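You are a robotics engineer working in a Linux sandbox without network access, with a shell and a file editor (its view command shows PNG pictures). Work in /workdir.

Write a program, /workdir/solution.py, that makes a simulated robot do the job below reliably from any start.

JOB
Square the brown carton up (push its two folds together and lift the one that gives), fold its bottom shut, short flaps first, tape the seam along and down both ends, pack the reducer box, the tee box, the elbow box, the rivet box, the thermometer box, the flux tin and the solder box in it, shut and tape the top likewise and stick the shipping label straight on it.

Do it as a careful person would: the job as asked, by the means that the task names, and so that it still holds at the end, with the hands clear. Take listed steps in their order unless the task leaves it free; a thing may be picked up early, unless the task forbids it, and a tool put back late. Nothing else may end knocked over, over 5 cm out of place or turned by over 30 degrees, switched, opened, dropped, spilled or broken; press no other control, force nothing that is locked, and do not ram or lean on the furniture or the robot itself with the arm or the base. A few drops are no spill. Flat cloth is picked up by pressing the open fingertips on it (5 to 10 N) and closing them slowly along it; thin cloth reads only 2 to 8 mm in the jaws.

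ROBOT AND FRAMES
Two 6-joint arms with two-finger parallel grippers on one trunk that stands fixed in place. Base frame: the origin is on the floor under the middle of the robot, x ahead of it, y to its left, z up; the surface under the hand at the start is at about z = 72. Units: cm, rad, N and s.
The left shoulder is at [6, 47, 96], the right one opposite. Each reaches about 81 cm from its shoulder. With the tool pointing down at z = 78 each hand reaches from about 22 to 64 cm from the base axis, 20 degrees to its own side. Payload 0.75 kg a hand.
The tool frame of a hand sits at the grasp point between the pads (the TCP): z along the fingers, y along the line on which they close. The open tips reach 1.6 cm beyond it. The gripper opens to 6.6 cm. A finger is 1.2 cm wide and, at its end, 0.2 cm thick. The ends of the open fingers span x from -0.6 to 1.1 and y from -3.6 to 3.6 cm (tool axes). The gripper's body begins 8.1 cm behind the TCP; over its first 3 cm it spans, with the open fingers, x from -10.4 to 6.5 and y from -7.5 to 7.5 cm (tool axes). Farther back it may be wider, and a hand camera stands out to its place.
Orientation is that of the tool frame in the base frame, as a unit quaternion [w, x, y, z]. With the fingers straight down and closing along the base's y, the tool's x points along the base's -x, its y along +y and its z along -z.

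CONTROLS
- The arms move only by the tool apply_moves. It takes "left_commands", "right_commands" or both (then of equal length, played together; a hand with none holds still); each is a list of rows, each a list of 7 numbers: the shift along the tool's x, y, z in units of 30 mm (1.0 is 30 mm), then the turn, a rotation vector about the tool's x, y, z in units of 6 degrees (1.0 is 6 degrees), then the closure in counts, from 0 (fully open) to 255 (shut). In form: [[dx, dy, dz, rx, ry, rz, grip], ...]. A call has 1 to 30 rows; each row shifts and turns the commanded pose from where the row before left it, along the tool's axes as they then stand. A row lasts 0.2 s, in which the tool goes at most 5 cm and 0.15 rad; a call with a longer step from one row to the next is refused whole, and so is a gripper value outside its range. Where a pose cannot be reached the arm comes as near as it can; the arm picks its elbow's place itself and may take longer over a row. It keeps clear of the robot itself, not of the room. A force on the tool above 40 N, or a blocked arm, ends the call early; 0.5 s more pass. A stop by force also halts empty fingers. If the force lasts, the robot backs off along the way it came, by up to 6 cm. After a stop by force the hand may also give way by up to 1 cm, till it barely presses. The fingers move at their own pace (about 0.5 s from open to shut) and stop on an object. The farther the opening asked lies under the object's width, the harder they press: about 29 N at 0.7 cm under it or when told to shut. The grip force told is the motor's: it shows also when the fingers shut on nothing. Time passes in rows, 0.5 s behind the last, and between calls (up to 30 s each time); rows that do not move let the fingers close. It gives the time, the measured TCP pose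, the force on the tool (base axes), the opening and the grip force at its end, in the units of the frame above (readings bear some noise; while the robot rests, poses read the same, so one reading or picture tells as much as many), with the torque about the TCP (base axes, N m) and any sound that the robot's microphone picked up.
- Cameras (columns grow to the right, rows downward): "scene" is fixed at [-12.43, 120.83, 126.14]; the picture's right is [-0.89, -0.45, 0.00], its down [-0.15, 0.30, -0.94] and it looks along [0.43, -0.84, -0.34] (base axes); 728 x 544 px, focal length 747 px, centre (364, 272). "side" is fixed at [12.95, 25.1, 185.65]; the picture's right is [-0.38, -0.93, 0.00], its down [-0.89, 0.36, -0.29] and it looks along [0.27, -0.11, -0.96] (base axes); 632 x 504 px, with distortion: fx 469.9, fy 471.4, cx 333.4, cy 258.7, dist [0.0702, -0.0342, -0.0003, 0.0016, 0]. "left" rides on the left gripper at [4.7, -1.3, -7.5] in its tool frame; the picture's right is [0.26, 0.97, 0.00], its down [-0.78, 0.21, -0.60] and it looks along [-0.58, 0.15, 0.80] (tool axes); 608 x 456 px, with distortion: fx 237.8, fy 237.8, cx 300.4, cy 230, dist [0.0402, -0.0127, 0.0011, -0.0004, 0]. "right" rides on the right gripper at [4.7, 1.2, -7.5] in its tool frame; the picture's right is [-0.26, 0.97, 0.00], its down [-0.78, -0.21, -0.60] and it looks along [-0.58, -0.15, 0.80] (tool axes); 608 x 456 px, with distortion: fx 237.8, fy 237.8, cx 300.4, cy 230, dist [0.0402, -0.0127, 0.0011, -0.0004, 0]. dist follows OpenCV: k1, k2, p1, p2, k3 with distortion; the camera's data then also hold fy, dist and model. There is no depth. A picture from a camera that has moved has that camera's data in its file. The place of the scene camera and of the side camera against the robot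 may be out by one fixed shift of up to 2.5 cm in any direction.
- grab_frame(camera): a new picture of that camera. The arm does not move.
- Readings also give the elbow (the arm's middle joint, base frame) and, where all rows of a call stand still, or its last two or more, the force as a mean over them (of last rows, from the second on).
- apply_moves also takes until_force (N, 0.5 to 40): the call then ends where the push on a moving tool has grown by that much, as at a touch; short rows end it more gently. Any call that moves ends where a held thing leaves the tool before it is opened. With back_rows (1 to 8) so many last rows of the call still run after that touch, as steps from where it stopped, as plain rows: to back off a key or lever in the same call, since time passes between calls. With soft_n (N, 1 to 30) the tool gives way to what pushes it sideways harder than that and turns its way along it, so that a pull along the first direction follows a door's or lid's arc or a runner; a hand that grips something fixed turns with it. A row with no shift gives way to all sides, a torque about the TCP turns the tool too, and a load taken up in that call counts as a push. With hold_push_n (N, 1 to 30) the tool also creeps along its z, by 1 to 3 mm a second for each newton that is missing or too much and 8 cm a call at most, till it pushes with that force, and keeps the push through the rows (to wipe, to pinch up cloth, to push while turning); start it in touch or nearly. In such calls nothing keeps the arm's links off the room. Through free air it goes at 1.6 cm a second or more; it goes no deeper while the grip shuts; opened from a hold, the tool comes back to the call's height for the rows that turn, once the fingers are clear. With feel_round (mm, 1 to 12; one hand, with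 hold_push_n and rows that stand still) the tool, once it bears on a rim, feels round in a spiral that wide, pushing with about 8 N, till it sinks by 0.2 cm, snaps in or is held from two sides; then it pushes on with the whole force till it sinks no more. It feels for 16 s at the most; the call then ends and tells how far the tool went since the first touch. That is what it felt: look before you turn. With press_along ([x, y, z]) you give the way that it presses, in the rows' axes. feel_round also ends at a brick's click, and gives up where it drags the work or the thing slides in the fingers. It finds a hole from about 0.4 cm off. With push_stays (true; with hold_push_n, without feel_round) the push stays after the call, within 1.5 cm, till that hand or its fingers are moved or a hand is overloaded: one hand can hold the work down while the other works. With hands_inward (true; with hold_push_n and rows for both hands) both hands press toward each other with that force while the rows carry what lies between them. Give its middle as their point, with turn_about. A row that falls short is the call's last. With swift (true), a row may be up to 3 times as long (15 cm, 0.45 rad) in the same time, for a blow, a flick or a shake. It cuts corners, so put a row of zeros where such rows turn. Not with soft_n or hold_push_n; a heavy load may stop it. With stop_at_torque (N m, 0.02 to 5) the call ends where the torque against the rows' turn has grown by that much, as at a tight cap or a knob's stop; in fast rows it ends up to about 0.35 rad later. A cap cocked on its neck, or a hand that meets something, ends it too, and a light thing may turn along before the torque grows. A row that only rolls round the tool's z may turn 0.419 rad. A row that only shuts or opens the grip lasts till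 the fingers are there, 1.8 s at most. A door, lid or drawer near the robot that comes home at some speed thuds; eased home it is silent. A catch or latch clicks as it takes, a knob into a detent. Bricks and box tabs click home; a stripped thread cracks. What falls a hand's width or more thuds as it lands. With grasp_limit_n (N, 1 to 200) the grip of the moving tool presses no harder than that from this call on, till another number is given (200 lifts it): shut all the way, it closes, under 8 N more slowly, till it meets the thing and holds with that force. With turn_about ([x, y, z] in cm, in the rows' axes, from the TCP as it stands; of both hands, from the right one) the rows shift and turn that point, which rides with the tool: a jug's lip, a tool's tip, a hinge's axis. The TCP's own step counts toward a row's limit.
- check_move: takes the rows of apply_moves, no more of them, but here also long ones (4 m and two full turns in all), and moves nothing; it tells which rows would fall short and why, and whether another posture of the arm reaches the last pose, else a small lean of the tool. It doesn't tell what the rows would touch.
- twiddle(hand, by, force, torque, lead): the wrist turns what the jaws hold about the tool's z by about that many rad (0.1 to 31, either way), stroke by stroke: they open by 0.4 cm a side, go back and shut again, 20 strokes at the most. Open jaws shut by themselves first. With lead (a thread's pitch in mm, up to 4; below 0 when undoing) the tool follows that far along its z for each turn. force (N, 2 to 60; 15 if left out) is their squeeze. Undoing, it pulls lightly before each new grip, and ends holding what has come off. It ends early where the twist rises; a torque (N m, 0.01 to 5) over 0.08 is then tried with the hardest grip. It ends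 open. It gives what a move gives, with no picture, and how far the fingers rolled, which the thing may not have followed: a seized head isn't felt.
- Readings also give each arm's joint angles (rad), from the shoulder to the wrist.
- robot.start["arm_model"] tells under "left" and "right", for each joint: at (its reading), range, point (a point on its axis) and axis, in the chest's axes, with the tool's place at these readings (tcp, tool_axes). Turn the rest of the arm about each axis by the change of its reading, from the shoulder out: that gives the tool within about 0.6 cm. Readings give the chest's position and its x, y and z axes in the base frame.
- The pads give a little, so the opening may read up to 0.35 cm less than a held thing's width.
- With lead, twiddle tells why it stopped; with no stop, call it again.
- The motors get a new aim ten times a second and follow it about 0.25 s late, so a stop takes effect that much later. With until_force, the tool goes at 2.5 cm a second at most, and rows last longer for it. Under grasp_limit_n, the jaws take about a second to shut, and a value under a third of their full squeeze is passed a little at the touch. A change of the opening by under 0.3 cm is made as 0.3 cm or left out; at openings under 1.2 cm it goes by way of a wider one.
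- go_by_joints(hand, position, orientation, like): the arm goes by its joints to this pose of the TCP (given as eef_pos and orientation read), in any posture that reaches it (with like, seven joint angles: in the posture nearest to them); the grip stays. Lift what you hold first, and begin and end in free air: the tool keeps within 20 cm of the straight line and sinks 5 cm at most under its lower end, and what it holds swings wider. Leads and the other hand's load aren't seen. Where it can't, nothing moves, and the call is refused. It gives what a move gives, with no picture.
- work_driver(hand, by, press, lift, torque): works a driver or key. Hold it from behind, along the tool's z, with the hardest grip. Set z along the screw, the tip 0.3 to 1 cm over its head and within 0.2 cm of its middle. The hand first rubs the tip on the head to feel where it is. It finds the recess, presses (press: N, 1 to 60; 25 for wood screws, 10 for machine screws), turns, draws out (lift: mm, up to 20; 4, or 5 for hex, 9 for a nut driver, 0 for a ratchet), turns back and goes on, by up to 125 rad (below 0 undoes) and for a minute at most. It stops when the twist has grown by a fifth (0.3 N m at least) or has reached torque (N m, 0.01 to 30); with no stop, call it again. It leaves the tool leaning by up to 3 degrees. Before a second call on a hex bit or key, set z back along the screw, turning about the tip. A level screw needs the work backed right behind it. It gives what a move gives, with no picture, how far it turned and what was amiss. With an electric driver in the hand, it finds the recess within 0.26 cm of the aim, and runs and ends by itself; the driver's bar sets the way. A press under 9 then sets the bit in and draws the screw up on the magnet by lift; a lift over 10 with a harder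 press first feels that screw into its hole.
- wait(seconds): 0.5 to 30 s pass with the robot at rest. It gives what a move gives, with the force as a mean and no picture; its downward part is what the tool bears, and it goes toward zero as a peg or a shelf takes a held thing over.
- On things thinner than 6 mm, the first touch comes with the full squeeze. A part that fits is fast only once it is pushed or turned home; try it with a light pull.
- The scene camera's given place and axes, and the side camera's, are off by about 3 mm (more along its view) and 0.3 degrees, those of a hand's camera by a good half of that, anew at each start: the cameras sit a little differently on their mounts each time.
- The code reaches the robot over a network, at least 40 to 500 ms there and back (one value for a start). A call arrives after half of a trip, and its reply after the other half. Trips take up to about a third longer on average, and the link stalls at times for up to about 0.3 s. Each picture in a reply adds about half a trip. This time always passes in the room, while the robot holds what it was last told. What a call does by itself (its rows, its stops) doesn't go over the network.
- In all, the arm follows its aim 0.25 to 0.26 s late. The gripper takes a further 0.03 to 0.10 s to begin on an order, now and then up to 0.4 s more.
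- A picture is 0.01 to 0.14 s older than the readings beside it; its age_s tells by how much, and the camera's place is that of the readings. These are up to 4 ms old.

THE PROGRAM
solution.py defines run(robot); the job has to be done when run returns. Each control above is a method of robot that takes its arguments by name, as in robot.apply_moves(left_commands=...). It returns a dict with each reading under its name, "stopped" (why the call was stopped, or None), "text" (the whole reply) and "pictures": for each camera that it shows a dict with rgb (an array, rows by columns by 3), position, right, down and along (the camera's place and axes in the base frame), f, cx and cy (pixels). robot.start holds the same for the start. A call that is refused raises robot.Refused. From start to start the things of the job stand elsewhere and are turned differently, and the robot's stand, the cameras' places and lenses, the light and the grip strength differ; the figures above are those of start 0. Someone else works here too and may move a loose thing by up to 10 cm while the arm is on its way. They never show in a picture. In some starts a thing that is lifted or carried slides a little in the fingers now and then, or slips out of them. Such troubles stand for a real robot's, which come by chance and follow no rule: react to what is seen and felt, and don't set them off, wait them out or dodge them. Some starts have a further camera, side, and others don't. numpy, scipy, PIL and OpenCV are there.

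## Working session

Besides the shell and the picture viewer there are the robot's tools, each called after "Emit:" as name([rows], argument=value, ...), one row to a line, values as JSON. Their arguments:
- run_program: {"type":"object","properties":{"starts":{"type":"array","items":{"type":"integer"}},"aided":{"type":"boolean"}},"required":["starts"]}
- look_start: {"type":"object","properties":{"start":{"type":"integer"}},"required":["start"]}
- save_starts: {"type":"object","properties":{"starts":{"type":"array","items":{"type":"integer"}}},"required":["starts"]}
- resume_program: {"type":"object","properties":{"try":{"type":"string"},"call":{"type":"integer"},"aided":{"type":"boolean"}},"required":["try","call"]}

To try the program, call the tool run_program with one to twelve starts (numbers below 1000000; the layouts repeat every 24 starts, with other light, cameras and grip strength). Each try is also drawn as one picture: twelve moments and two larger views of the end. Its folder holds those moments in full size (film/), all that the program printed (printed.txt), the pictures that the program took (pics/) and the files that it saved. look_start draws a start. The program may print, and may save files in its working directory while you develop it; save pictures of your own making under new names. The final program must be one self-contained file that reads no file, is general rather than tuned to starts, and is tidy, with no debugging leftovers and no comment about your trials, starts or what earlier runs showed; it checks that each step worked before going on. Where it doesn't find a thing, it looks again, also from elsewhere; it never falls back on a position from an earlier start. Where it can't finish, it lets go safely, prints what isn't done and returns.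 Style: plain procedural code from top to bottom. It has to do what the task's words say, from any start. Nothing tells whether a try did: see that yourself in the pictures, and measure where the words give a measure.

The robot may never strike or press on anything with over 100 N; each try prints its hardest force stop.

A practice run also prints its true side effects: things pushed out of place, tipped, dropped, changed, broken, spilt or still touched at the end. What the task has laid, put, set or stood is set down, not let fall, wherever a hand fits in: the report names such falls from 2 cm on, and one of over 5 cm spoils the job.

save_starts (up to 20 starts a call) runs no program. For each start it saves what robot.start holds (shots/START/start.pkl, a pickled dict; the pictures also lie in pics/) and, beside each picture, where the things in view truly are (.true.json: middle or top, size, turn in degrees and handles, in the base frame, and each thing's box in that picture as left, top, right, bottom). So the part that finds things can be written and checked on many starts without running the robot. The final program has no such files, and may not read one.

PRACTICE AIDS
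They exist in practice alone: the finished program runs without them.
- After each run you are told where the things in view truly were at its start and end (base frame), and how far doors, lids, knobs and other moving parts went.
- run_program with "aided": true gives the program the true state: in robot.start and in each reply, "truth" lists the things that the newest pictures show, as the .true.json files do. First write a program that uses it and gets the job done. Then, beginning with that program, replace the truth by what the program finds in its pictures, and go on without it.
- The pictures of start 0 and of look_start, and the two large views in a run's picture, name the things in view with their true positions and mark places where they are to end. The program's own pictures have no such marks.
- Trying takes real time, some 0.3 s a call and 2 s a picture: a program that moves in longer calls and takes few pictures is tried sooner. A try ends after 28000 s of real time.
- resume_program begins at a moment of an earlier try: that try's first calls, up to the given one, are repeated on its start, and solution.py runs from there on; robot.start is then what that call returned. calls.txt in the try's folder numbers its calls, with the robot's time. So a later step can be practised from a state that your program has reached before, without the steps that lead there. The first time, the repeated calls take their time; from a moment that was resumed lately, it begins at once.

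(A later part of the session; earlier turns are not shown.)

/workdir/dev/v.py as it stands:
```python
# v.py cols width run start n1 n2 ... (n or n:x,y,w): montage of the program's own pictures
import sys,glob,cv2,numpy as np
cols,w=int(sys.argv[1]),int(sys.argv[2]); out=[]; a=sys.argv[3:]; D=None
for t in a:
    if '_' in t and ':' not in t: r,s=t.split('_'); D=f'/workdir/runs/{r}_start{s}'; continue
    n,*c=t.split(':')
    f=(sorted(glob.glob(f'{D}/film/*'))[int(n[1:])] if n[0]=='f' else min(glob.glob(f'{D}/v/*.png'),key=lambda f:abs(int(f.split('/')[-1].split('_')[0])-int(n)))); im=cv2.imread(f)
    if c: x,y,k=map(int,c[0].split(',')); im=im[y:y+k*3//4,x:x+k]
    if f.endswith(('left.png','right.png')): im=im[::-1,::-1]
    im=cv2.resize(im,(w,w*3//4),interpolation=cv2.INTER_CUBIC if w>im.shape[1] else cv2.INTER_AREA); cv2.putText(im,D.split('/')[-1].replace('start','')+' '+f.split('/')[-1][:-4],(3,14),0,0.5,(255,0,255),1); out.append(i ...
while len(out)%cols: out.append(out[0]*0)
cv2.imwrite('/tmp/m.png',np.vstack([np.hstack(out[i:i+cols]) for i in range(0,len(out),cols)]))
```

```bash
cd /workdir; sed -n '218,330p' runs/071_start16/log.txt | cut -c1-200
```

```text
[177] SEEN run_tape:1829 [38.9 1.4 149 ] [85 85 52 46] 0.40 moved [0 0.1 -1 ] err [-0.3 -0.1 -2 ] z 85.6 back b=53 front b=46 left b=89 left wall=88 right b=89
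[178 391] run_tape:1830 l p[31.7 5.5 99.3] d[-0.1 -0.1 0.2] a0 F[1 -3 3] o6.59
[179 394] run_tape:1831 l p[31.7 5.5 92.5] d[-0.1 -0.1 -0.1] a1 F[-2 0 29] o6.53
[180] SEEN run_tape:1833 [38.8 1.3 148.6] [90 90 90 90] 0.57 moved [-0.1 -0.1 -0.4] err [-0.3 0 -1.4] z 85.6 back b=90 front b=89 left b=90 left wall=88
[181 396] start_tape:1790 r p[58.3 -10.1 110.8] d[0.4 -0.1 -1.4] a2 F[9 4 -6] o2.21
roller (-15.5, 2.5, 100) [-15.6 0.1 1.2] lead [0.1 -0.1 1 ]
[182] GRIP true centre [6.3 -1.9 -0.5] pivot 0 seen centre [5.9 -1.6 0.7] x [2.1 2.4 0.1 1.3]
TRUE roller [-15 0.8 0.9] model [-14.8 -0.4 1.5]
sight seam -0.3 roller 0.8 model [-14.8 -0.4 1.5] match 1 26
[184 398] start_tape:1793 r p[57.3 -11 107.7] d[0.1 -0.1 -0.1] a1 F[1 1 -2] o2.21
roller (-15.5, -3, 100) [-15.5 -0.1 -2 ] lead [0.1 -0.1 0.2]
[185 401] start_tape:1795 r p[55 -9.1 106 ] d[-0.5 0.8 -1.1] a3 F[7 1 -8] o2.22
roller (-13.5, -3, 100, 7) [-11.5 -0.3 -3.4] lead [0.1 0.2 0.6]
[186 402] press_tape_on:1784 r p[54.7 -8.8 106.3] d[-0.7 1.3 -1.1] a5 F[12 3 -7] o2.29
roller (-13.5, -3, 100, 8.5) [-10.6 -0.4 -2.9] lead [0.1 0.5 0.6]
[187 404] press_tape_on:1784 r p[54.4 -8.9 107.6] d[-0.9 1.5 -1 ] a5 F[7 0 -9] o2.30
roller (-13.5, -1.8, 100, 8.5) [-10.4 -0.1 -1.6] lead [0.1 0.6 0.6]
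[188 405] press_tape_on:1784 r p[54.1 -8.9 107.3] d[-1.1 1.5 -0 ] a6 F[4 -2 -0] o2.37 heard: rip
roller (-13.5, -3, 100, 10) [-9.8 -0.3 -1.7] lead [0.1 0.8 0.6]
[189 407] start_tape:1798 r p[54 -8.9 107.8] d[-1.1 1.8 -1.1] a6 F[2 0 -11] o2.37
roller (-13.5, -1.5, 100, 7) [-9.8 0.2 -1.3] lead [0.1 0.7 0.4]
[190 408] start_tape:1799 r p[54.2 -8.8 109.1] d[-0.9 1.7 -1.1] a6 F[4 1 -10] o2.37
roller (-13.5, 0, 100, 7) [-9.8 -0 0.1] lead [0.1 0.7 0.3]
[191 411] start_tape:1800 r p[52.1 -8.2 111.9] d[0 0.5 -0.9] a3 F[8 5 -6] o2.22
roller (-12.6, 1.9, 92, 2) [-11.3 0.5 1.6] lead [0.1 0.3 0.6]
[192] GRIP true centre [6.6 -2.5 -0.4] pivot -3 seen centre [5.9 -2.2 1.6] x [-5.7 -4.4 0.2 1.4]
TRUE roller [-13.1 0.8 0.4] model [-13.7 -2.4 1.1]
[193 413] start_tape:1805 r p[50.2 -7 113.1] d[0.2 0.1 -0.9] a1 F[2 1 -8] o2.18
roller (-11.8, 2.3, 87) [-11.5 0.4 2 ] lead [-0.2 -0 0.8]
sight seam 1.0 roller 2.5 model [-11.5 0.4 2 ] match 10 34
[195 414] start_tape:1808 r p[50.4 -6.9 113.8] d[0 0.1 -0.5] a1 F[-5 -4 -4] o2.18
roller (-11.8, 2.3, 87) [-11.7 0 2.7] lead [-0.2 -0 0.5]
[196 416] run_tape:1835 r p[49.6 -6.5 113 ] d[0.2 -0.2 -0.1] a1 F[5 2 10] o2.18
roller (-11.3, 1.35, 85, 1, -13) [-11.5 0.1 1.8] lead [-0.2 -0.1 0.5]
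[197 418] run_tape:1837 r p[45.7 -4 113 ] d[-0.1 0 -0.1] a2 F[5 3 8] o2.18
roller (-7, 1.35, 85, 2, -13) [-6.5 0 1.8] lead [-0.7 -0.2 0.5]
[198 420] run_tape:1837 r p[42.8 -2.2 112.9] d[0.1 -0 -0.2] a2 F[5 3 9] o2.18 heard: snap
roller (-3, 1.35, 85, 2, -13) [-2.9 -0.1 1.8] lead [-0.7 -0.1 0.5]
[199 424] run_tape:1838 l p[36.6 16.2 96.7] d[0.1 0.2 -0.3] a0 F[6 -5 -1] o6.59
[200 426] run_tape:1840 r p[37.6 0.9 113 ] d[-0.1 -0 -0.1] a2 F[4 3 9] o2.18
roller (3, 1.35, 85, 2, -13) [3.2 0.1 1.9] lead [-0.9 -0.2 0.5]
[201 428] run_tape:1840 r p[32.2 4.4 113.1] d[-0.1 0.2 0 ] a3 F[0 -4 8] o2.18
roller (9.5, 1.35, 85, 2, -13) [10 -0.1 2 ] lead [-1.3 -0.1 0.5]
[202 430] run_tape:1841 l p[44.3 6.3 95.2] d[-0.1 0.3 -0.5] a1 F[-6 4 -1] o3.01
[203 433] run_tape:1842 l p[45.2 6.1 92.5] d[0.9 0.1 0.6] a2 F[-1 -0 18] o2.91
[204 437] finish_tape:1814 r p[24.3 8.9 110.7] d[-0.7 0.2 -1.6] a7 F[-1 -6 1] o2.18
roller (11.3, 1.35, 65, 2, -12) [13.1 1.1 -0.3] lead [-1.3 -0.9 0.5]
[205 444] finish_tape:1816 r p[14.7 15.9 105.2] d[0.1 -0 -0.6] a4 F[1 -8 -4] o2.18
[206 445] finish_tape:1816 r p[14.1 16.1 104 ] d[-0 -0.1 -0.4] a3 F[1 -6 -2] o2.18
roller (13.8, -0.8, 34, 0, -2) [14.5 -0.5 -1.4] lead [0 -0.5 0.5]
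[207 447] finish_tape:1817 r p[14.4 16.2 102.5] d[1.1 -0.1 -0.2] a2 F[-3 2 -1] o2.27 heard: rip
roller (13.5, -1.5, 30, -6, -1) [12.8 -0.7 -1.5] lead [0 0.1 0.5]
[208 448] press_tape_on:1784 r p[14.5 15.6 101.5] d[1.5 -0.1 -0.7] a2 F[-4 11 -6] o2.42
roller (13.5, -2, 30, -8) [11.7 -0.3 -1.7] lead [0 0.3 0.5]
[209 449] press_tape_on:1784 r p[14.8 15.3 102.2] d[1.9 -0.2 -1.3] a2 F[-4 8 -10] o2.42
roller (13.5, -0.8, 30, -8) [11.5 0 -1.3] lead [0 0.3 0.5]
[210 451] press_tape_on:1784 r p[14.9 15.4 102.3] d[2 -0.1 0.1] a3 F[-3 4 -1] o2.46
roller (13.5, -2, 30, -10) [11.2 -0.4 -0.7] lead [0 0.6 0.5]
[211 452] press_tape_on:1784 r p[15 15.2 102.2] d[2.3 -0 -1.2] a3 F[-4 12 -9] o2.46
roller (13.5, -0.8, 30, -10) [11 -0 -0.8] lead [0 0.6 0.5]
[212 454] press_tape_on:1784 r p[15 15.1 102.3] d[2.3 -0.1 0.1] a4 F[-5 4 -0] o2.53
roller (13.5, -2, 30, -12) [10.7 -0.1 -0.4] lead [0 0.7 0.5]
[213 456] press_tape_on:1784 r p[15.1 15 102.4] d[2.4 -0.1 -1 ] a4 F[-4 4 -9] o2.53
roller (13.5, -0.8, 30, -12) [10.7 0.2 -0.3] lead [0 0.6 0.5]
[214 457] press_tape_on:1784 r p[15.6 15.1 102.4] d[2.9 -0.2 0.2] a5 F[-8 2 1] o2.59 heard: snap
roller (13.5, -2, 30, -14) [9.9 -0.3 0 ] lead [0 0.8 0.5]
[215 458] press_tape_on:1784 r p[15.8 15 102.4] d[3.1 -0.1 -1 ] a5 F[-6 14 -7] o2.59
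roller (13.5, -0.8, 30, -14) [9.8 -0 -0 ] lead [0 0.9 0.5]
[216 460] finish_tape:1822 r p[16 14.2 101.7] d[2.2 -0.1 -1.1] a4 F[-3 11 -7] o2.61
roller (13.5, -3, 36, -6) [10.5 0.3 -2.5] lead [0 0.6 0.5]
[217 462] finish_tape:1822 r p[16.9 13.5 103.7] d[1 0.1 -1 ] a4 F[-4 9 -7] o2.59
roller (13.5, -3, 44, -6) [11.5 0.2 -2.6] lead [0 0.5 0.5]
[218 464] finish_tape:1822 r p[18.1 12.4 105.5] d[0.1 0.2 -0.7] a4 F[-5 12 -7] o2.59
roller (13.5, -3, 52, -6) [12.2 0.1 -2.4] lead [0 0.4 0.5]
[219 467] finish_tape:1823 r p[25.7 7.8 115.8] d[0 0.1 -1 ] a1 F[-0 2 -8] o2.24
roller (16, 5, 85) [16 0.6 4.5] lead [0 -0.1 0.5]
[220 470] run_tape:1844 l p[44.6 28.1 104.7] d[0.3 0.1 0 ] a0 F[7 -1 1] o3.01
[221 472] run_tape:1845 r p[35.6 2.3 116.1] d[0.3 0.1 -1.1] a1 F[3 7 -5] o2.22
[222 475] put_gun_back:1751 r p[57.5 -11.6 118 ] d[0.1 -0.3 -0.2] a1 F[-9 -3 -6] o2.22
[223] GRIP true centre [7.4 -1.6 0.6] pivot -10 seen centre [6.7 -1.7 3 ] x [-15.7 1.2 1 1.8]
TRUE roller [12.4 0.1 6.2] model [-18.8 -3.5 6.5]
CLEAR put_gun_back:1753 right label feeder -1.3
[224 478] put_gun_back:1753 r p[44.6 -27.7 92.5] d[0.2 -0.1 -0 ] a3 F[0 -1 -2] o2.29
LIMIT put_gun_back:1754 right joint 4 -0.23
CLEAR put_gun_back:1754 right label feeder -2.8
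[225 483] put_gun_back:1754 r p[38.4 -23.1 78.3] d[-0.6 1.2 0.2] a9 F[-2 -1 2] o2.19
LIMIT put_gun_back:1755 right joint 4 -0.23
[226 485] put_gun_back:1755 r p[38.4 -23.1 78.3] d[-0.6 1.2 0.2] a13 F[-0 -1 2] o4.48
LIMIT put_gun_back:1757 right joint 4 -0.21
[227 486] put_gun_back:1757 r p[34.5 -24.7 89.4] d[-1.1 1.7 -0.1] a11 F[4 3 -2] o4.48
ROUTE right -inf 3.0
TROUBLE tape the bottom seam the right hand finds no clear way
[229] truth (array([73.2, -11.4, 85.6]), 174.0) left wall=88
[230 488] stand_back:2144 l p[44.4 28.2 104.7] d[0 0.2 0 ] a0 F[4 -0 0] o3.01
[231 491] park:1096 l p[30.2 42.1 103 ] d[0.2 0.1 -0 ] a0 F[4 -1 2] o3.01
LIMIT stand_back:2144 right joint 4 -0.19
[232 492] stand_back:2144 r p[34.3 -24.7 89.3] d[-1.3 1.7 -0.1] a11 F[3 2 -2] o4.48
LIMIT stand_back:2146 right joint 4 -0.19
[233 494] stand_back:2146 r p[32.1 -25.2 99.2] d[-1.5 2.4 0.1] a11 F[1 -0 -4] o4.48
ROUTE right -inf 3.0
LIMIT stand_back:2144 right joint 4 -0.18
[234 495] stand_back:2144 r p[32.1 -25.2 99.3] d[-1.6 2.4 0.2] a11 F[0 -0 -3] o4.48
LIMIT stand_back:2146 right joint 4 -0.18
[235 497] stand_back:2146 r p[29.6 -26.1 108.8] d[-2.1 2.7 0.1] a11 F[-1 1 -3] o4.48
ROUTE right -inf 3.0
LIMIT stand_back:2144 right joint 4 -0.18
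[236 499] stand_back:2144 r p[29.5 -26.2 109 ] d[-2.1 2.6 0.3] a10 F[1 1 -3] o4.48
ROUTE right -inf 3.0
ROUTE right -inf 3.0
TROUBLE tape the bottom seam the right hand finds no clear way
[238] truth (array([73.2, -11.4, 85.6]), 174.0) left b=89 left wall=88
[239 501] stand_back:2144 l p[30.1 42.1 102.9] d[0.1 0.1 -0.1] a1 F[4 0 0] o3.01
[240 502] park:1096 l p[30.1 42.1 102.9] d[0.1 0.1 -0.1] a1 F[3 0 -0] o3.01
```

```bash
cd /workdir/dev; ls ../runs/071_start16/v | tr '\n' ' '; python3 v.py 3 600 071_16 182 183 192 194 223 228
```

```text
002_left.pkl 002_left.png 003_right.pkl 003_right.png 004_side.pkl 004_side.png 006_left.pkl 006_left.png 007_right.pkl 007_right.png 009_left.pkl 009_left.png 010_right.pkl 010_right.png 012_left.pkl 012_left.png 013_right.pkl 013_right.png 015_left.pkl 015_left.png 016_right.pkl 016_right.png 018_left.pkl 018_left.png 019_right.pkl 019_right.png 020_side.pkl 020_side.png 027_side.pkl 027_side.png 035_side.pkl 035_side.png 036_scene.pkl 036_scene.png 043_side.pkl 043_side.png 050_side.pkl 050_side.png 057_side.pkl 057_side.png 069_side.pkl 069_side.png 079_side.pkl 079_side.png 081_side.pkl 081_side.png 084_side.pkl 084_side.png 088_side.pkl 088_side.png 094_side.pkl 094_side.png 101_side.pkl 101_side.png 106_side.pkl 106_side.png 120_side.pkl 120_side.png 121_side.pkl 121_side.png 122_scene.pkl 122_scene.png 127_side.pkl 127_side.png 130_side.pkl 130_side.png 135_side.pkl 135_side.png 149_side.pkl 149_side.png 151_side.pkl 151_side.png 156_side.pkl 156_side.png 164_side.pkl 164_side.png 167_side.pkl 167_side.png 168_right.pkl 168_right.png 177_side.pkl 177_side.png 180_side.pkl 180_side.png 182_right.pkl 182_right.png 183_left.pkl 183_left.png 192_right.pkl 192_right.png 194_left.pkl 194_left.png 223_right.pkl 223_right.png 228_side.pkl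 228_side.png 229_scene.pkl 229_scene.png 237_side.pkl 237_side.png 238_scene.pkl 238_scene.png 244_side.pkl 244_side.png 245_scene.pkl 245_scene.png 251_side.pkl 251_side.png 252_scene.pkl 252_scene.png 
```

View /tmp/m.png

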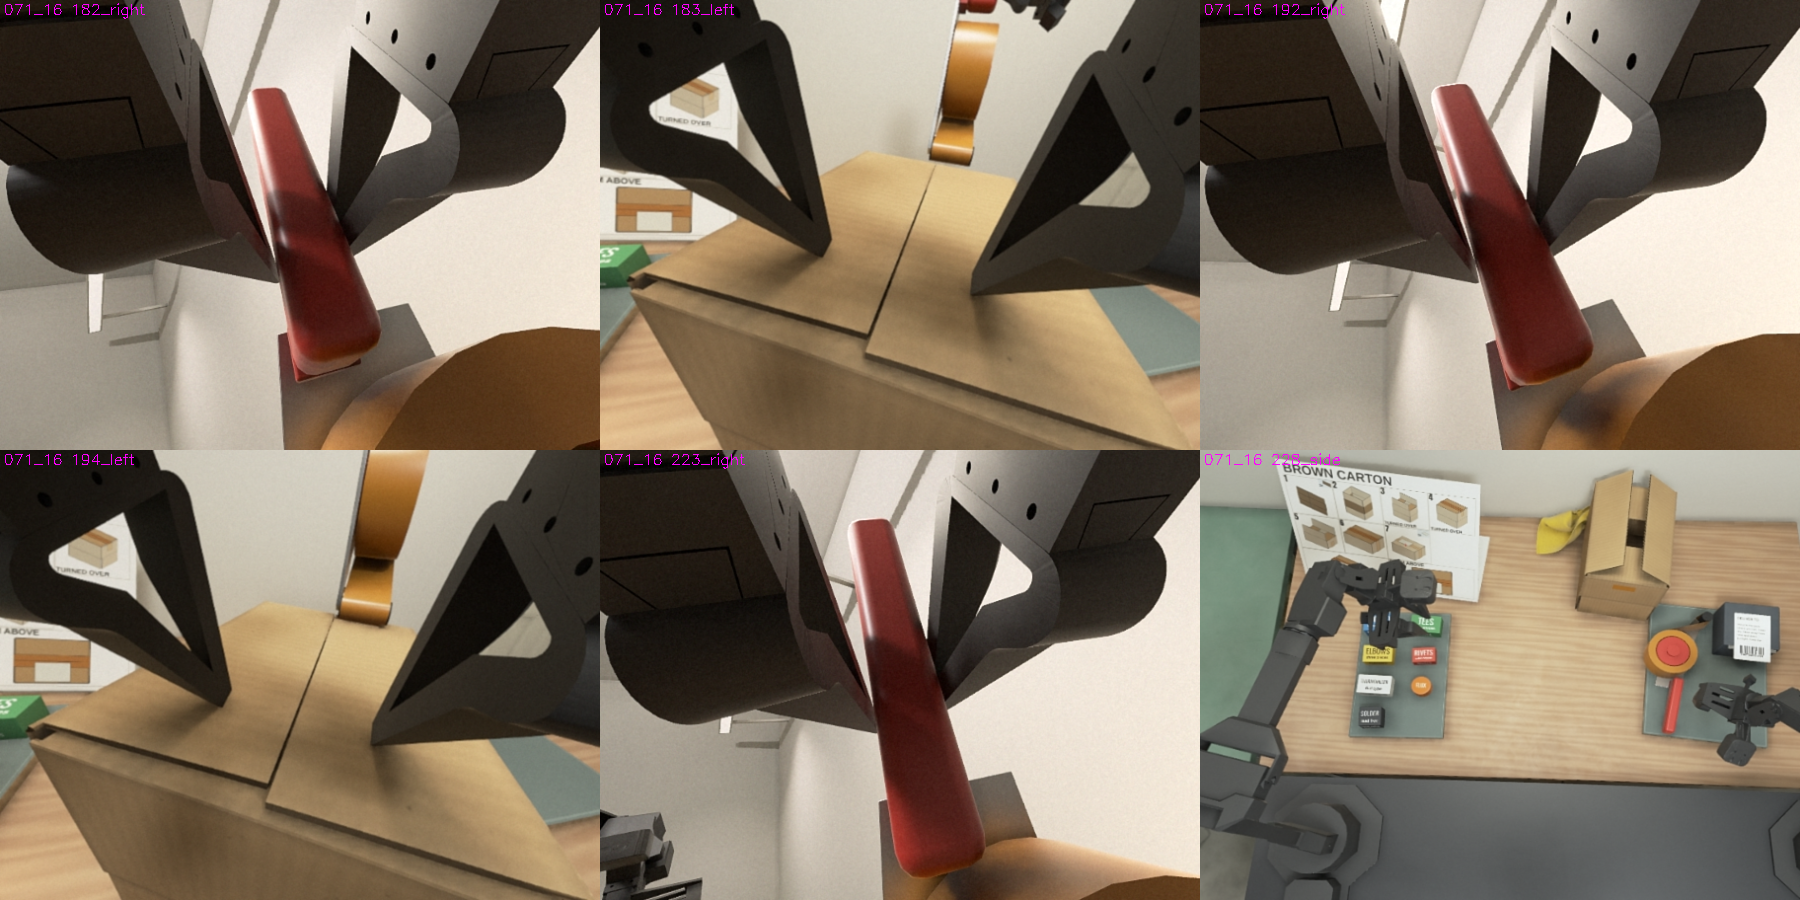

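```bash
cd /workdir; cat dev/src/40_*.py dev/src/60_*.py
```

```text
# ---------------------------------------------------------------- pictures

def view_from(camera, picture, reply):
    """A picture with its camera's pose and the images that the searches work on."""
    view = SimpleNamespace(camera=camera, picture=picture, R=np.column_stack(
        [picture["right"], picture["down"], picture["along"]]), t=np.array(picture["position"], float))
    view.told, view.reply = (view.R, view.t), reply
    if camera in HANDS:
        view.q = joints_in(reply, camera)
        p, R = tool_pose(camera, view.q)
        view.told = R.T @ view.R, R.T @ (view.t - p)
    view.R, view.t = camera_pose(view, S.errors[camera])
    red, green, blue = cv2.split(np.log(cv2.GaussianBlur(picture["rgb"].astype(np.float32), (0, 0), 1.0) + 4))
    view.light, view.warmth = (red + green + blue) / 3, red - blue
    view.green = green - 0.6 * red - 0.4 * blue
    dark = (picture["rgb"].max(2) < 55).astype(np.uint8)
    view.dark = cv2.dilate(dark, np.ones((5, 5), np.uint8)) > 0
    return view


def look(camera):
    return view_from(camera, S.robot.grab_frame(camera=camera)["pictures"][camera], S.reply)


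def camera_pose(view, error, play=0):
    """Where a camera truly is, given its turn and shift on its mount and, for a hand, the tool's error."""
    R, t = view.told[0] @ rotation(error[:3]), view.told[1] + error[3:6]
    if view.camera not in HANDS:
        return R, t
    p, tool = tool_pose(view.camera, view.q + joint_offsets(view.camera, error) + play)
    return tool @ R, p + tool @ t


def project(view, points, pose=None):
    """Pixels of points; those outside the lens's field land far outside the picture."""
    R, t = pose or (view.R, view.t)
    local = (points - t) @ R
    depth = np.maximum(local[..., 2], 1e-3)
    x, y = local[..., 0] / depth, local[..., 1] / depth
    c = view.picture
    k1, k2, p1, p2, k3 = c.get("dist", np.zeros(5))
    r2 = np.minimum(x * x + y * y, 3.0)
    gain = 1 + r2 * (k1 + r2 * (k2 + r2 * k3))
    u = x * gain + 2 * p1 * x * y + p2 * (r2 + 2 * x * x)
    v = y * gain + 2 * p2 * x * y + p1 * (r2 + 2 * y * y)
    pixels = np.stack([c["f"] * u + c["cx"], c.get("fy", c["f"]) * v + c["cy"]], -1)
    return np.where(local[..., 2:] > 1, np.clip(pixels, -5000, 5000), -5000)


def sample(image, pixels):
    """The image's values at the pixels; NaN outside it."""
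    rows = pixels.reshape(-1, pixels.shape[-2], 2).astype(np.float32)
    values = [cv2.remap(image, part, None, cv2.INTER_LINEAR, borderValue=(np.nan,) * 4)
              for part in np.array_split(rows, len(rows) // 30000 + 1)]
    return np.concatenate(values).reshape(pixels.shape[:-1] + image.shape[2:])


def across(view, points, tangents, pose=None):
    """Pixels of points on edges, and unit vectors across these edges in the picture."""
    pixels = project(view, points, pose)
    along = project(view, points + 0.1 * tangents, pose) - pixels
    normals = np.stack([-along[..., 1], along[..., 0]], -1)
    return pixels, normals / (np.linalg.norm(normals, axis=-1, keepdims=True) + 1e-9)


def line(a, b, spacing=1.0):
    """Rows along an edge, short of its ends: point, tangent, and the side on which card lies if that is known."""
    a, b = np.asarray(a, float), np.asarray(b, float)
    count = max(2, int(round(norm(b - a) / spacing)))
    return np.array([np.r_[a + (b - a) * (i + 0.5) / count, unit(b - a), 0] for i in range(count)])


def edges_at(edges, pose):
    return placed(edges[:, :3], pose), edges[:, 3:6] @ turn(Z, pose[2]).T


def slopes(image):
    return [cv2.Sobel(image.astype(np.float32), -1, *order, scale=1 / 8) for order in ((1, 0), (0, 1))]


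def edge_image(view, blur):
    """Per pixel: the doubled direction across its edge, as long as that edge is clear, and the way into card."""
    doubled, strength = 0, 0
    for image in (view.light, 0.6 * view.warmth, 1.5 * view.green):
        dx, dy = slopes(image - cv2.GaussianBlur(image, (0, 0), 3))
        doubled, strength = doubled + np.dstack([dx * dx - dy * dy, 2 * dx * dy]), strength + dx * dx + dy * dy
    strongest = cv2.dilate(strength, np.ones((5, 5), np.uint8))
    edges = doubled / (strongest[..., None] + 0.02 ** 2) * np.hypot(1, 1.3 * blur)
    _, warmth, green = S.wood[view.camera]
    card = np.clip((view.green - green) / 0.04, 0, 1) * np.clip((view.warmth - warmth + 0.25) / 0.15, 0, 1)
    inward = np.dstack(slopes(card)) * 2.5 * np.hypot(1.5, blur)
    return cv2.GaussianBlur(np.dstack([edges, inward]).astype(np.float32), (0, 0), blur)


def block_faces(low, high):
    """The top and the sides of a block, each as a corner and two sides."""
    low, high = vec(*low), vec(*high)
    dx, dy, dz = np.diag(high - low)
    return [(high, -dx, -dy), (high, -dx, -dz), (high, -dy, -dz), (low, dx, dz), (low, dy, dz)]


def rims(faces, spacing=1.0):
    sides = [(a, a + step) for o, u, v in faces for a, step in ((o, u), (o, v), (o + u, v), (o + v, u))]
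    return np.unique(np.vstack([line(a, b, spacing) for a, b in sides]).round(2), axis=0)


def ring(middle, radius, spacing=0.7):
    corners = [vec(*middle) + radius * heading(a) for a in np.linspace(0, 360, int(np.pi * radius / spacing) + 1)]
    return np.vstack([line(a, b, spacing) for a, b in zip(corners, corners[1:])])


def hidden(points, faces, eye, margin):
    """Whether the eye's ray to each point meets a face at least the margin before it."""
    rays = points - eye
    met = np.zeros(len(points), bool)
    for o, u, v in faces:
        to_face = np.linalg.inv(np.column_stack([u, v, unit(np.cross(u, v))]))
        start, step = to_face @ (eye - o), rays @ to_face.T
        share = -start[2] / (step[:, 2] + 1e-9)
        inside = (np.abs(start[:2] + share[:, None] * step[:, :2] - 0.5) < 0.51).all(1)
        met |= inside & (share > 0) & ((1 - share) * np.linalg.norm(rays, axis=1) > margin)
    return met


def in_sight(edges, faces, eye):
    return edges[~hidden(edges[:, :3], faces, eye, 0.7)]


def card_edges(edges, faces, eye):
    """The edges in sight of a thing of card, with the side on which it lies for those that outline it."""
    edges = in_sight(edges, faces, eye)
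    side = np.cross(edges[:, :3] - eye, edges[:, 3:6])
    side *= 0.6 / (np.linalg.norm(side, axis=1, keepdims=True) + 1e-9)
    edges[:, 6] = np.subtract(*[1.0 * hidden(edges[:, :3] + way * side, faces, eye, -99) for way in (1, -1)])
    return edges


def search(views, parts_for, pose, reach, swing, step):
    """Tries poses round the given one for the best fit of a thing's edges to the pictures.

    parts_for(eye) lists the thing's parts as seen from there, each as a list of the shapes it may take.
    Returns the pose, the number of each part's shape, and the share of the edges that was seen.
    """
    shifts = grid(span(reach, step), span(reach, step), [0])
    sights = []
    for view in views:
        parts = parts_for((view.t - vec(pose[0], pose[1], 0)) @ turn(Z, pose[2]))
        shapes = [shape for part in parts for shape in part]
        edges = np.vstack(shapes)
        points, tangents = edges_at(edges, pose)
        rays = (points - view.t) / np.linalg.norm(points - view.t, axis=1, keepdims=True)
        broadside = np.linalg.norm(np.cross(rays, tangents), axis=1, keepdims=True)
        owner = broadside * np.repeat(np.eye(len(shapes)), [len(shape) for shape in shapes], 0)
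        blur = 0.5 + 0.4 * step * view.picture["f"] / norm(view.t - vec(pose[0], pose[1], TABLE))
        sights.append((view, edges, owner, edge_image(view, blur)))
    cuts = np.cumsum([len(part) for part in parts])[:-1]
    best = (-np.inf,)
    for yaw in pose[2] + span(swing, 4 * step):
        score, count = 0, 0
        for view, edges, owner, image in sights:
            points, tangents = edges_at(edges, (pose[0], pose[1], yaw))
            nx, ny = across(view, points, tangents)[1].T
            seen = sample(image, project(view, points + shifts[:, None]))
            edge = np.maximum(seen[..., 0] * (nx * nx - ny * ny) + seen[..., 1] * 2 * nx * ny, 0)
            outline = np.clip((seen[..., 2] * nx + seen[..., 3] * ny) * edges[:, 6], -0.2, 1)
            score = score + np.nan_to_num(edge + outline - 0.15) @ owner
            count = count + np.isfinite(edge[len(edge) // 2]) @ owner
        scores = np.split(score, cuts, 1)
        total = sum(part.max(1) for part in scores)
        i = total.argmax()
        if total[i] > best[0]:
            chosen = [int(part[i].argmax()) for part in scores]
            share = 0.15 + total[i] / max(1, sum(part[k] for part, k in zip(np.split(count, cuts), chosen)))
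            best = (total[i], vec(pose[0] + shifts[i, 0], pose[1] + shifts[i, 1], yaw), chosen, float(share))
    return best[1:]


def locate(views, edges_for, pose, reach=1.5, swing=6):
    """The pose of a rigid thing near the given one, and the share of its edges that was seen."""
    pose = search(views, lambda eye: [[edges_for(eye)]], pose, reach, swing, 0.3)[0]
    pose, _, share = search(views, lambda eye: [[edges_for(eye)]], pose, 0.4, min(swing, 2), 0.1)
    return pose, share


def silhouette(view, points):
    """1 where the picture shows the convex body with these corners."""
    mask = np.zeros(view.light.shape, np.uint8)
    cv2.fillConvexPoly(mask, cv2.convexHull(np.int32(16 * project(view, points))), 255, cv2.LINE_AA, 4)
    return mask / np.float32(255)


def robot_in(view):
    """Where a fixed camera's picture shows the robot's own arms."""
    bodies = []
    for hand in HANDS if view.camera not in HANDS else ():
        q = joints_in(view.reply, hand) + joint_offsets(hand, S.errors[hand])
        p, R = tool_pose(hand, q)
        parts = [finger_points(view.reply[hand + "_opening"])] + [block_points(low - vec(1, 1, 1), high + vec(1, 1, 1))
                                                                 for low, high in HAND_PARTS[hand]]
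        joints = SHOULDER[hand], elbow_of(hand, q), p - HAND_LENGTH * R[:, 2]
        bodies += [p + part @ R.T for part in parts]
        bodies += [np.vstack([a + 3.5 * CORNERS, b + 3.5 * CORNERS]) for a, b in zip(joints, joints[1:])]
    return sum((silhouette(view, body) for body in bodies), np.zeros(view.light.shape)) > 0

# ---------------------------------------------------------------- what stands where

DISC = ((5.35, 2.2), (4.2, 4.2), (2.2, 5.35))
GUN_PARTS = [(ROLL - vec(a, b, 2.9), ROLL + vec(a, b, 2.7)) for a, b in DISC] + [
    (HANDLE - vec(6.15, 1.1, 1.7), HANDLE + vec(6.15, 1.1, 1.7)), (vec(10, -6.3, -2.9), vec(15.4, -2.5, 2.7))]
LOOKOUTS = [((38, -14, 106), (42, -14), 0), ((28, -32, 102), (44, -18), 20), ((48, -22, 99), (43, -8), 60),
            ((33, -16, 97), (45, -30), -55), ((50, -38, 104), (43, -20), -90), ((42, -44, 100), (46, -40), 10)]


def parts_of(name):
    """The blocks, in its own axes, that stand for a thing on the table."""
    if name == "tape gun":
        return [(low + GUN_LIES * Z, high + GUN_LIES * Z) for low, high in GUN_PARTS]
    if name == "label feeder":
        return [((-1.8, -6, TABLE), (8.6, 6, LABEL_LIES)), ((-5.7, -3.8, LABEL_LIES - 0.2), (0, 3.8, LABEL_LIES))]
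    length, width, height = S.sizes[name]
    return [((-length / 2, -width / 2, TABLE), (length / 2, width / 2, BOARD + height))]


def blocks_of(names):
    return [(vec(*S.things[name][:2], 0), turn(Z, S.things[name][2]), low, high)
            for name in names if name in S.things for low, high in parts_of(name)]


def level_at(place):
    """The height of the board or table at a place."""
    return BOARD if gaps(vec(*place[:2], TABLE + 0.5), blocks_of(["order board", "tape board"])) < 0 else TABLE


def carton_blocks(pose, flaps):
    blocks = []
    for o, u, v in carton_faces(S.stance, flaps):
        axes = turn(Z, pose[2]) @ np.column_stack([unit(u), unit(v), unit(np.cross(u, v))])
        blocks.append((placed(o, pose), axes, (0, 0, -0.2), (norm(u), norm(v), 0.2)))
    return blocks


def surroundings(without=()):
    """Blocks for the table, the robot, what stands at the back of the table, and the loose things."""
    fixed = [((0, -90, 0), (99, 90, TABLE)), ((-40, -65, 0), (17, 65, 83)), ((S.back, -25, 0), (99, 10, 77)),
             ((S.back + 4, -8, 0), (99, 75, 85)), ((S.back + 9, -8, 0), (99, 75, 98))]
    return [(0 * Z, np.eye(3), *block) for block in fixed] + blocks_of(set(S.things) - set(without))


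def obstacles():
    return surroundings() + (carton_blocks(S.carton, S.flaps) if S.stance else [])


def lookout(hand, place, target, swing):
    """A pose from which a hand's camera sees a place on the table; all three are given for the right hand."""
    mirror = vec(1, MIRROR[hand], 1)
    p = mirror * place
    return Aim(p, frame(mirror * vec(*target, TABLE) - p - 7.5 * Z, heading(90 + swing * MIRROR[hand])) @ turn(Y, 12))


def park(hand):
    """Takes a hand up and aside, out of the way and out of the overview."""
    travel(hand, Aim(vec(30, -42 * MIRROR[hand], 103), leaning(20 * MIRROR[hand], 10)))


def overview():
    return [look(S.overview)]


def survey():
    """Looks at the table from several places, which calibrates arms and cameras, and finds the things."""
    hand_views, views = [], []
    for place, target, swing in LOOKOUTS:
        goals = {hand: postures(hand, *lookout(hand, place, target, swing)[:2])[0] for hand in HANDS}
        play({hand: [Row(q, OPEN, np.zeros(6)) for q in joint_rows(hand, S.arm[hand].q, goals[hand])] for hand in HANDS})
        hand_views += [look(hand) for hand in HANDS]
        views = views or overview()
    views += overview()
    S.things = calibrate(views[1:], hand_views)
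    views[0].R, views[0].t = views[1].R, views[1].t
    for hand in HANDS:
        S.arm[hand].q = true_joints(hand)
    board = S.things["tape board"]
    gun = find_gun(views, board, 22)
    label = find_label(views, vec(*board[:2], board[2] + 90), 20, LABEL_LIES)
    check(gun is not None and label is not None, "the tape gun or the label is not to be seen")
    S.things.update({"tape gun": gun, "label feeder": label})
    for name in ITEMS:
        pose, certainty = find_item(name, S.sizes[name], views + hand_views[-4::2], S.things["order board"], 19)
        if certainty > 0.62:
            S.things[name], S.back = pose, max(S.back, pose[0] + 5)
    compare_things()  #D


def see_flat_things():
    """Finds the flat carton and the boards anew."""
    views = overview()
    things = np.array(list(find_flat_things(views).values()))
    for window in (8, 5, 4):
        misfit = match_outlines(views[0], things, window)
        things = least_squares(lambda x: misfit(None, x.reshape(3, 3)), things.ravel(), things.ravel(),
                               np.tile([3, 3, 5], 3), window / 4).reshape(3, 3)
    S.things["carton"] = things[0]
    compare_things()  #D


def see_tube():
    """Finds the lying carton however far it has sprung back, and tells whether it stands square."""
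    flat = S.things.pop("carton", None)
    pose = S.carton if flat is None else vec(*placed((-5, 0, 0), flat)[:2], flat[2] + 180)
    views = overview()
    fits = {fold: fit_carton(views, LYING._replace(fold=fold), pose, [55 * (fold > 80), 0, 0, 0], 15 if S.failures else 9)
            for fold in (2, 18, 32, 88)}
    fold = max(fits, key=lambda fold: fits[fold][2])
    note("   TUBE", fold, fits[fold][0], [round(fit[2], 2) for fit in fits.values()], true_carton(), truth_line())  #D
    S.carton, S.flaps, _ = fits[fold]
    S.stance = LYING if fold > 80 else None
    if not S.stance:
        S.things["carton"] = vec(*placed((-8.5, 0, 0), S.carton)[:2], S.carton[2] - 180)
        S.sizes["carton"] = *FLAT_THINGS["carton"], 17 * sin(fold - 2)
    return fold > 80


def see_carton(*flaps):
    """Finds the carton anew; each flap is given by its angle or by the range in which it may be."""
    flaps = flaps or S.flaps
    S.view = look(S.overview)
    pose, angles, share = fit_carton([S.view], S.stance, S.carton, flaps)
    if share < 0.45 or norm(pose[:2] - S.carton[:2]) > 2.8:
        pose, angles, share = max((pose, angles, share), fit_carton([S.view], S.stance, S.carton, flaps, 11), key=lambda fit: fit[2])
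    compare_carton(pose, angles, share)  #D
    check(share > 0.25, "the carton is not where it should be")
    S.carton, S.flaps = pose, angles


def confirm_carton():
    """Looks whether the carton still stands where the hands are about to take it."""
    before = S.carton
    see_carton()
    check(norm((S.carton - before) * vec(1, 1, 0.2)) < 3, "the carton has moved")


def footprint_gap(pose, length, width):
    """The distance from the boards of a rectangle on the table."""
    outline = block_points((-length / 2, -width / 2, TABLE + 0.5), (length / 2, width / 2, TABLE + 0.6))
    return gaps(placed(outline, pose), blocks_of(["order board", "tape board"])).min()


def free_spot(x, y, azimuth):
    """The place nearest to x, y at which the carton stands well clear of the boards."""
    def cost(pose):
        return norm((pose - (x, y, azimuth)) * vec(1.5, 1, 0)) + 4 * max(0, 2.5 - footprint_gap(pose, 25, 18))
    return min(grid(x + span(2, 1), y + span(10, 0.5), [azimuth]), key=cost)
```

```bash
cd /workdir; sed -n 1,45p dev/src/55_*.py; cat dev/env.py dev/ed.py; cat dev/src/20_*.py | head -40
```

```text
# ---------------------------------------------------------------- finding the things

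# The carton is 24 x 17 inside. Its pose is that of its middle, with the azimuth of its seam toward the left end.
HALF_LENGTH, HALF_WIDTH, HALF_HEIGHT, FLAP, CARD = 12.0, 8.5, 5.05, 8.5, 0.35
# A stance: the turn about the seam, the length below the walls, the middle's z and the angle at the left fold.
Stance = namedtuple("Stance", "tilt skirt height fold", defaults=(90,))
LYING = Stance(-90, FLAP, TABLE + HALF_WIDTH + CARD)
BOTTOM_UP = Stance(0, FLAP, TABLE + FLAP + HALF_HEIGHT)
HALF_TURNED = Stance(-90, CARD, TABLE + HALF_WIDTH + CARD)
UPRIGHT = Stance(0, CARD, TABLE + CARD + HALF_HEIGHT)
FLAP_SIDES = ((X, HALF_LENGTH, HALF_WIDTH, CARD), (-X, HALF_LENGTH, HALF_WIDTH, CARD),
              (-Y, HALF_WIDTH, HALF_LENGTH, 0), (Y, HALF_WIDTH, HALF_LENGTH, 0))  # left, right, back, front


def carton_faces(stance, angles):
    """The four walls, then the four upper flaps folded in by these angles."""
    walls, flaps = [], []
    for (out, far, half, lower), angle in zip(FLAP_SIDES, angles):
        along = np.cross(Z, out)
        walls.append((out * (far + CARD) - along * (half + 0.2) + (HALF_HEIGHT - lower) * Z,
                      2 * (half + 0.2) * along, (lower - 2 * HALF_HEIGHT - stance.skirt) * Z))
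        hinge = out * far + (HALF_HEIGHT - lower) * Z + 0.25 * (out * cos(angle) + Z * sin(angle))
        flaps.append((hinge - along * (half - 0.1), 2 * (half - 0.1) * along, FLAP * (Z * cos(angle) - out * sin(angle))))
    shear = np.column_stack([X, Y, sin(stance.fold) * Z - cos(stance.fold) * X])
    axes, middle = shear @ turn(X, stance.tilt), (TABLE + CARD) * Z + shear[:, 2] * (stance.height - TABLE - CARD)
    return [(axes @ o + middle, axes @ u, axes @ v) for o, u, v in walls + flaps]


def carton_parts(stance, angles, choices, eye):
    """The edges in sight of the walls, and of each flap at each of the angles that it may have."""
    faces = carton_faces(stance, angles)
    walls = [edge for o, u, v in faces[:4] for edge in (line(o, o + v), line(o + v, o + u + v))]
    parts = [[card_edges(np.vstack(walls), faces, eye)]]
    for i, choice in enumerate(choices):
        parts.append([])
        for angle in choice:
            o, u, v = carton_faces(stance, [angle] * 4)[4 + i]
            edges = [line(o, o + v), line(o + u, o + u + v), line(o + v, o + u + v)]
            hinge = [line(faces[i][0], faces[i][0] + faces[i][1])]
            broad = abs(unit(np.cross(u, v)) @ unit(o + u / 2 - eye)) > 0.15
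            covered = i < 2 and min(angles[2:]) > 80
            edges = hinge if covered else edges + hinge * int(angle > 22 and broad)
            parts[-1].append(card_edges(np.vstack(edges), faces[:4 + i] + faces[5 + i:] + [(o, u, v)], eye))
    return parts
# offline environment: all source parts + helpers
import glob,pickle,time,sys
for _f in sorted(glob.glob('/workdir/dev/src/*.py')): exec(compile(open(_f).read(),_f,'exec'))
np.set_printoptions(precision=2,suppress=True,linewidth=170)
def note(*a): print(*a)
def noerr(): S.errors={c:np.zeros(12 if c in HANDS else 6) for c in('left','right','side','scene')}
def mont(ims,cols,w=None,path='/tmp/m.png'):
    w=w or ims[0].shape[1]; h=int(w*ims[0].shape[0]/ims[0].shape[1])
    W=np.zeros((h*((len(ims)+cols-1)//cols),w*cols,3),np.uint8)
    for i,im in enumerate(ims):
        if im.ndim==2: im=np.dstack([im]*3)
        W[(i//cols)*h:(i//cols+1)*h,(i%cols)*w:(i%cols+1)*w]=cv2.resize(im,(w,h),interpolation=cv2.INTER_AREA if w<im.shape[1] else cv2.INTER_CUBIC)
    cv2.imwrite(path,W[...,::-1])
def dots(view,P,col=(255,0,255),im=None,s=1):
    if im is None: im=cv2.resize(view.picture['rgb'],None,fx=s,fy=s,interpolation=cv2.INTER_CUBIC)
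    for u in (project(view,np.asarray(P))+0.5)*s-0.5: cv2.circle(im,tuple(np.int32(u*16)),14,col,-1,cv2.LINE_AA,4)
    return im
def survey_views(s):
    L=pickle.load(open(f'/workdir/runs/064_start{s}/survey.pkl','rb')); T={}; V=[]
    r0=pickle.load(open(f'/workdir/shots/{s}/start.pkl','rb'))
    for c,p,r in L:
        T.update({t['name']:t for t in r['truth']}); rep={}
        if c in HANDS:
            Rc,tc=view_from(c,r0['pictures'][c],r0).told; R=np.column_stack([p['right'],p['down'],p['along']])@Rc.T
            rep={c+'_joint angles':np.insert(postures(c,p['position']-R@tc,R)[0],2,0)}
        V.append(view_from(c,p,rep))
    return V,T
import json
def loadpic(f):
    c=json.load(open(f[:-3]+'json')); c['rgb']=cv2.imread(f)[...,::-1].copy(); return c
def cropat(v,im,P,w=120,h=100,s=1):
    u=(project(v,np.asarray(P,float))*s).astype(int); im=cv2.copyMakeBorder(im,h*s,h*s,w*s,w*s,0); u=np.clip(u,0,np.array(im.shape[1::-1])-[2*w*s,2*h*s]); return im[u[1]:u[1]+2*h*s,u[0]:u[0]+2*w*s].copy()
def carton_dots(v,stance,pose,angles,s=2):
    F=carton_faces(stance,angles); eye=(v.t-vec(*pose[:2],0))@turn(Z,pose[2]); return dots(v,edges_at(in_sight(rims(F),F,eye),pose)[0],s=s)
def load_view(f,state=True):
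    """f: .../v/NNN_cam.pkl ; sets S from the file"""
    K=pickle.load(open(f,'rb'))
    if state:
        vars(S).update(K['S']); S.stance=S.stance and Stance(*S.stance)
    cam=f[:-4].split('_')[-1]; K['pic']['rgb']=cv2.imread(f[:-3]+'png')[...,::-1].copy()
    return view_from(cam,K['pic'],K['S']['reply']),K['T'],K['who']
def load_survey(d):
    """state after the survey, with the newer fields; returns its views and the truth"""
    K=pickle.load(open(glob.glob(d+'/ck/01_*')[0],'rb')); vars(S).update(K['S']); S.stance=None
    fs=[f for f in sorted(glob.glob(d+'/v/*.pkl')) if pickle.load(open(f,'rb'))['who'].startswith('survey')]
    V=[load_view(f,False)[0] for f in fs]; th=[S.things[k] for k in FLAT_THINGS]; S.board={}
    for c in {v.camera for v in V}: S.board[c]=table_colours([v for v in V if v.camera==c],th)[1]
    S.sizes={**{k:v[1:] for k,v in ITEMS.items()},**{k:v+(0,) for k,v in FLAT_THINGS.items()}}
    return V,K['T']
def edit(f,*pairs):
    f=f if '/' in f else '/workdir/dev/src/'+[n for n in __import__('os').listdir('/workdir/dev/src') if n.startswith(f)][0]
    s=open(f).read()
    for a,b in zip(pairs[::2],pairs[1::2]):
        if isinstance(a,tuple):
            i=s.index(a[0]); j=s.index(a[1],i+1) if a[1] else len(s); s=s[:i]+b+s[j:]
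        else:
            assert s.count(a)==1,(s.count(a),a)
            s=s.replace(a,b,1)
    open(f,'w').write(s)

# ---------------------------------------------------------------- the arms

SHOULDER = {"left": vec(6, 47, 96), "right": vec(6, -47, 96)}
MIRROR = {"left": -1, "right": 1}
UPPER_ARM, FOREARM, HAND_LENGTH = np.hypot(30, 5.955), 30.0, 19.97
ELBOW_BEND = np.arctan2(5.955, 30)
LOWEST = vec(-3.054, -1.815, 0.035, -3.054, -1.8326, -3.054)
HIGHEST = vec(3.054, 1.2217, 3.1067, 3.054, 2.199, 3.054)
GIVE = np.radians(vec(0.78, 0.2, 0.17, 2, 0.33, 2.5))  # how far the joints yield per N m
OPEN = 6.6


def about_z(angle):
    c, s = np.cos(angle), np.sin(angle)
    return np.array([[c, -s, 0], [s, c, 0], [0, 0, 1]])


def about_y(angle):
    c, s = np.cos(angle), np.sin(angle)
    return np.array([[c, 0, s], [0, 1, 0], [-s, 0, c]])


def joints_in(reply, hand):
    return np.delete(np.array(reply[hand + "_joint angles"], float), 2)


def elbow_of(hand, q):
    return SHOULDER[hand] + UPPER_ARM * (about_z(MIRROR[hand] * q[0]) @ about_y(q[1] + ELBOW_BEND))[:, 2]


def tool_pose(hand, q):
    m = MIRROR[hand]
    forearm = about_z(m * q[0]) @ about_y(q[1] + q[2])
    R = forearm @ about_z(m * q[3]) @ about_y(q[4]) @ about_z(m * q[5])
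    return elbow_of(hand, q) + FOREARM * forearm[:, 2] + HAND_LENGTH * R[:, 2], R


def wrist_of(hand, p, R):
    """The middle of the wrist, from the shoulder."""
```

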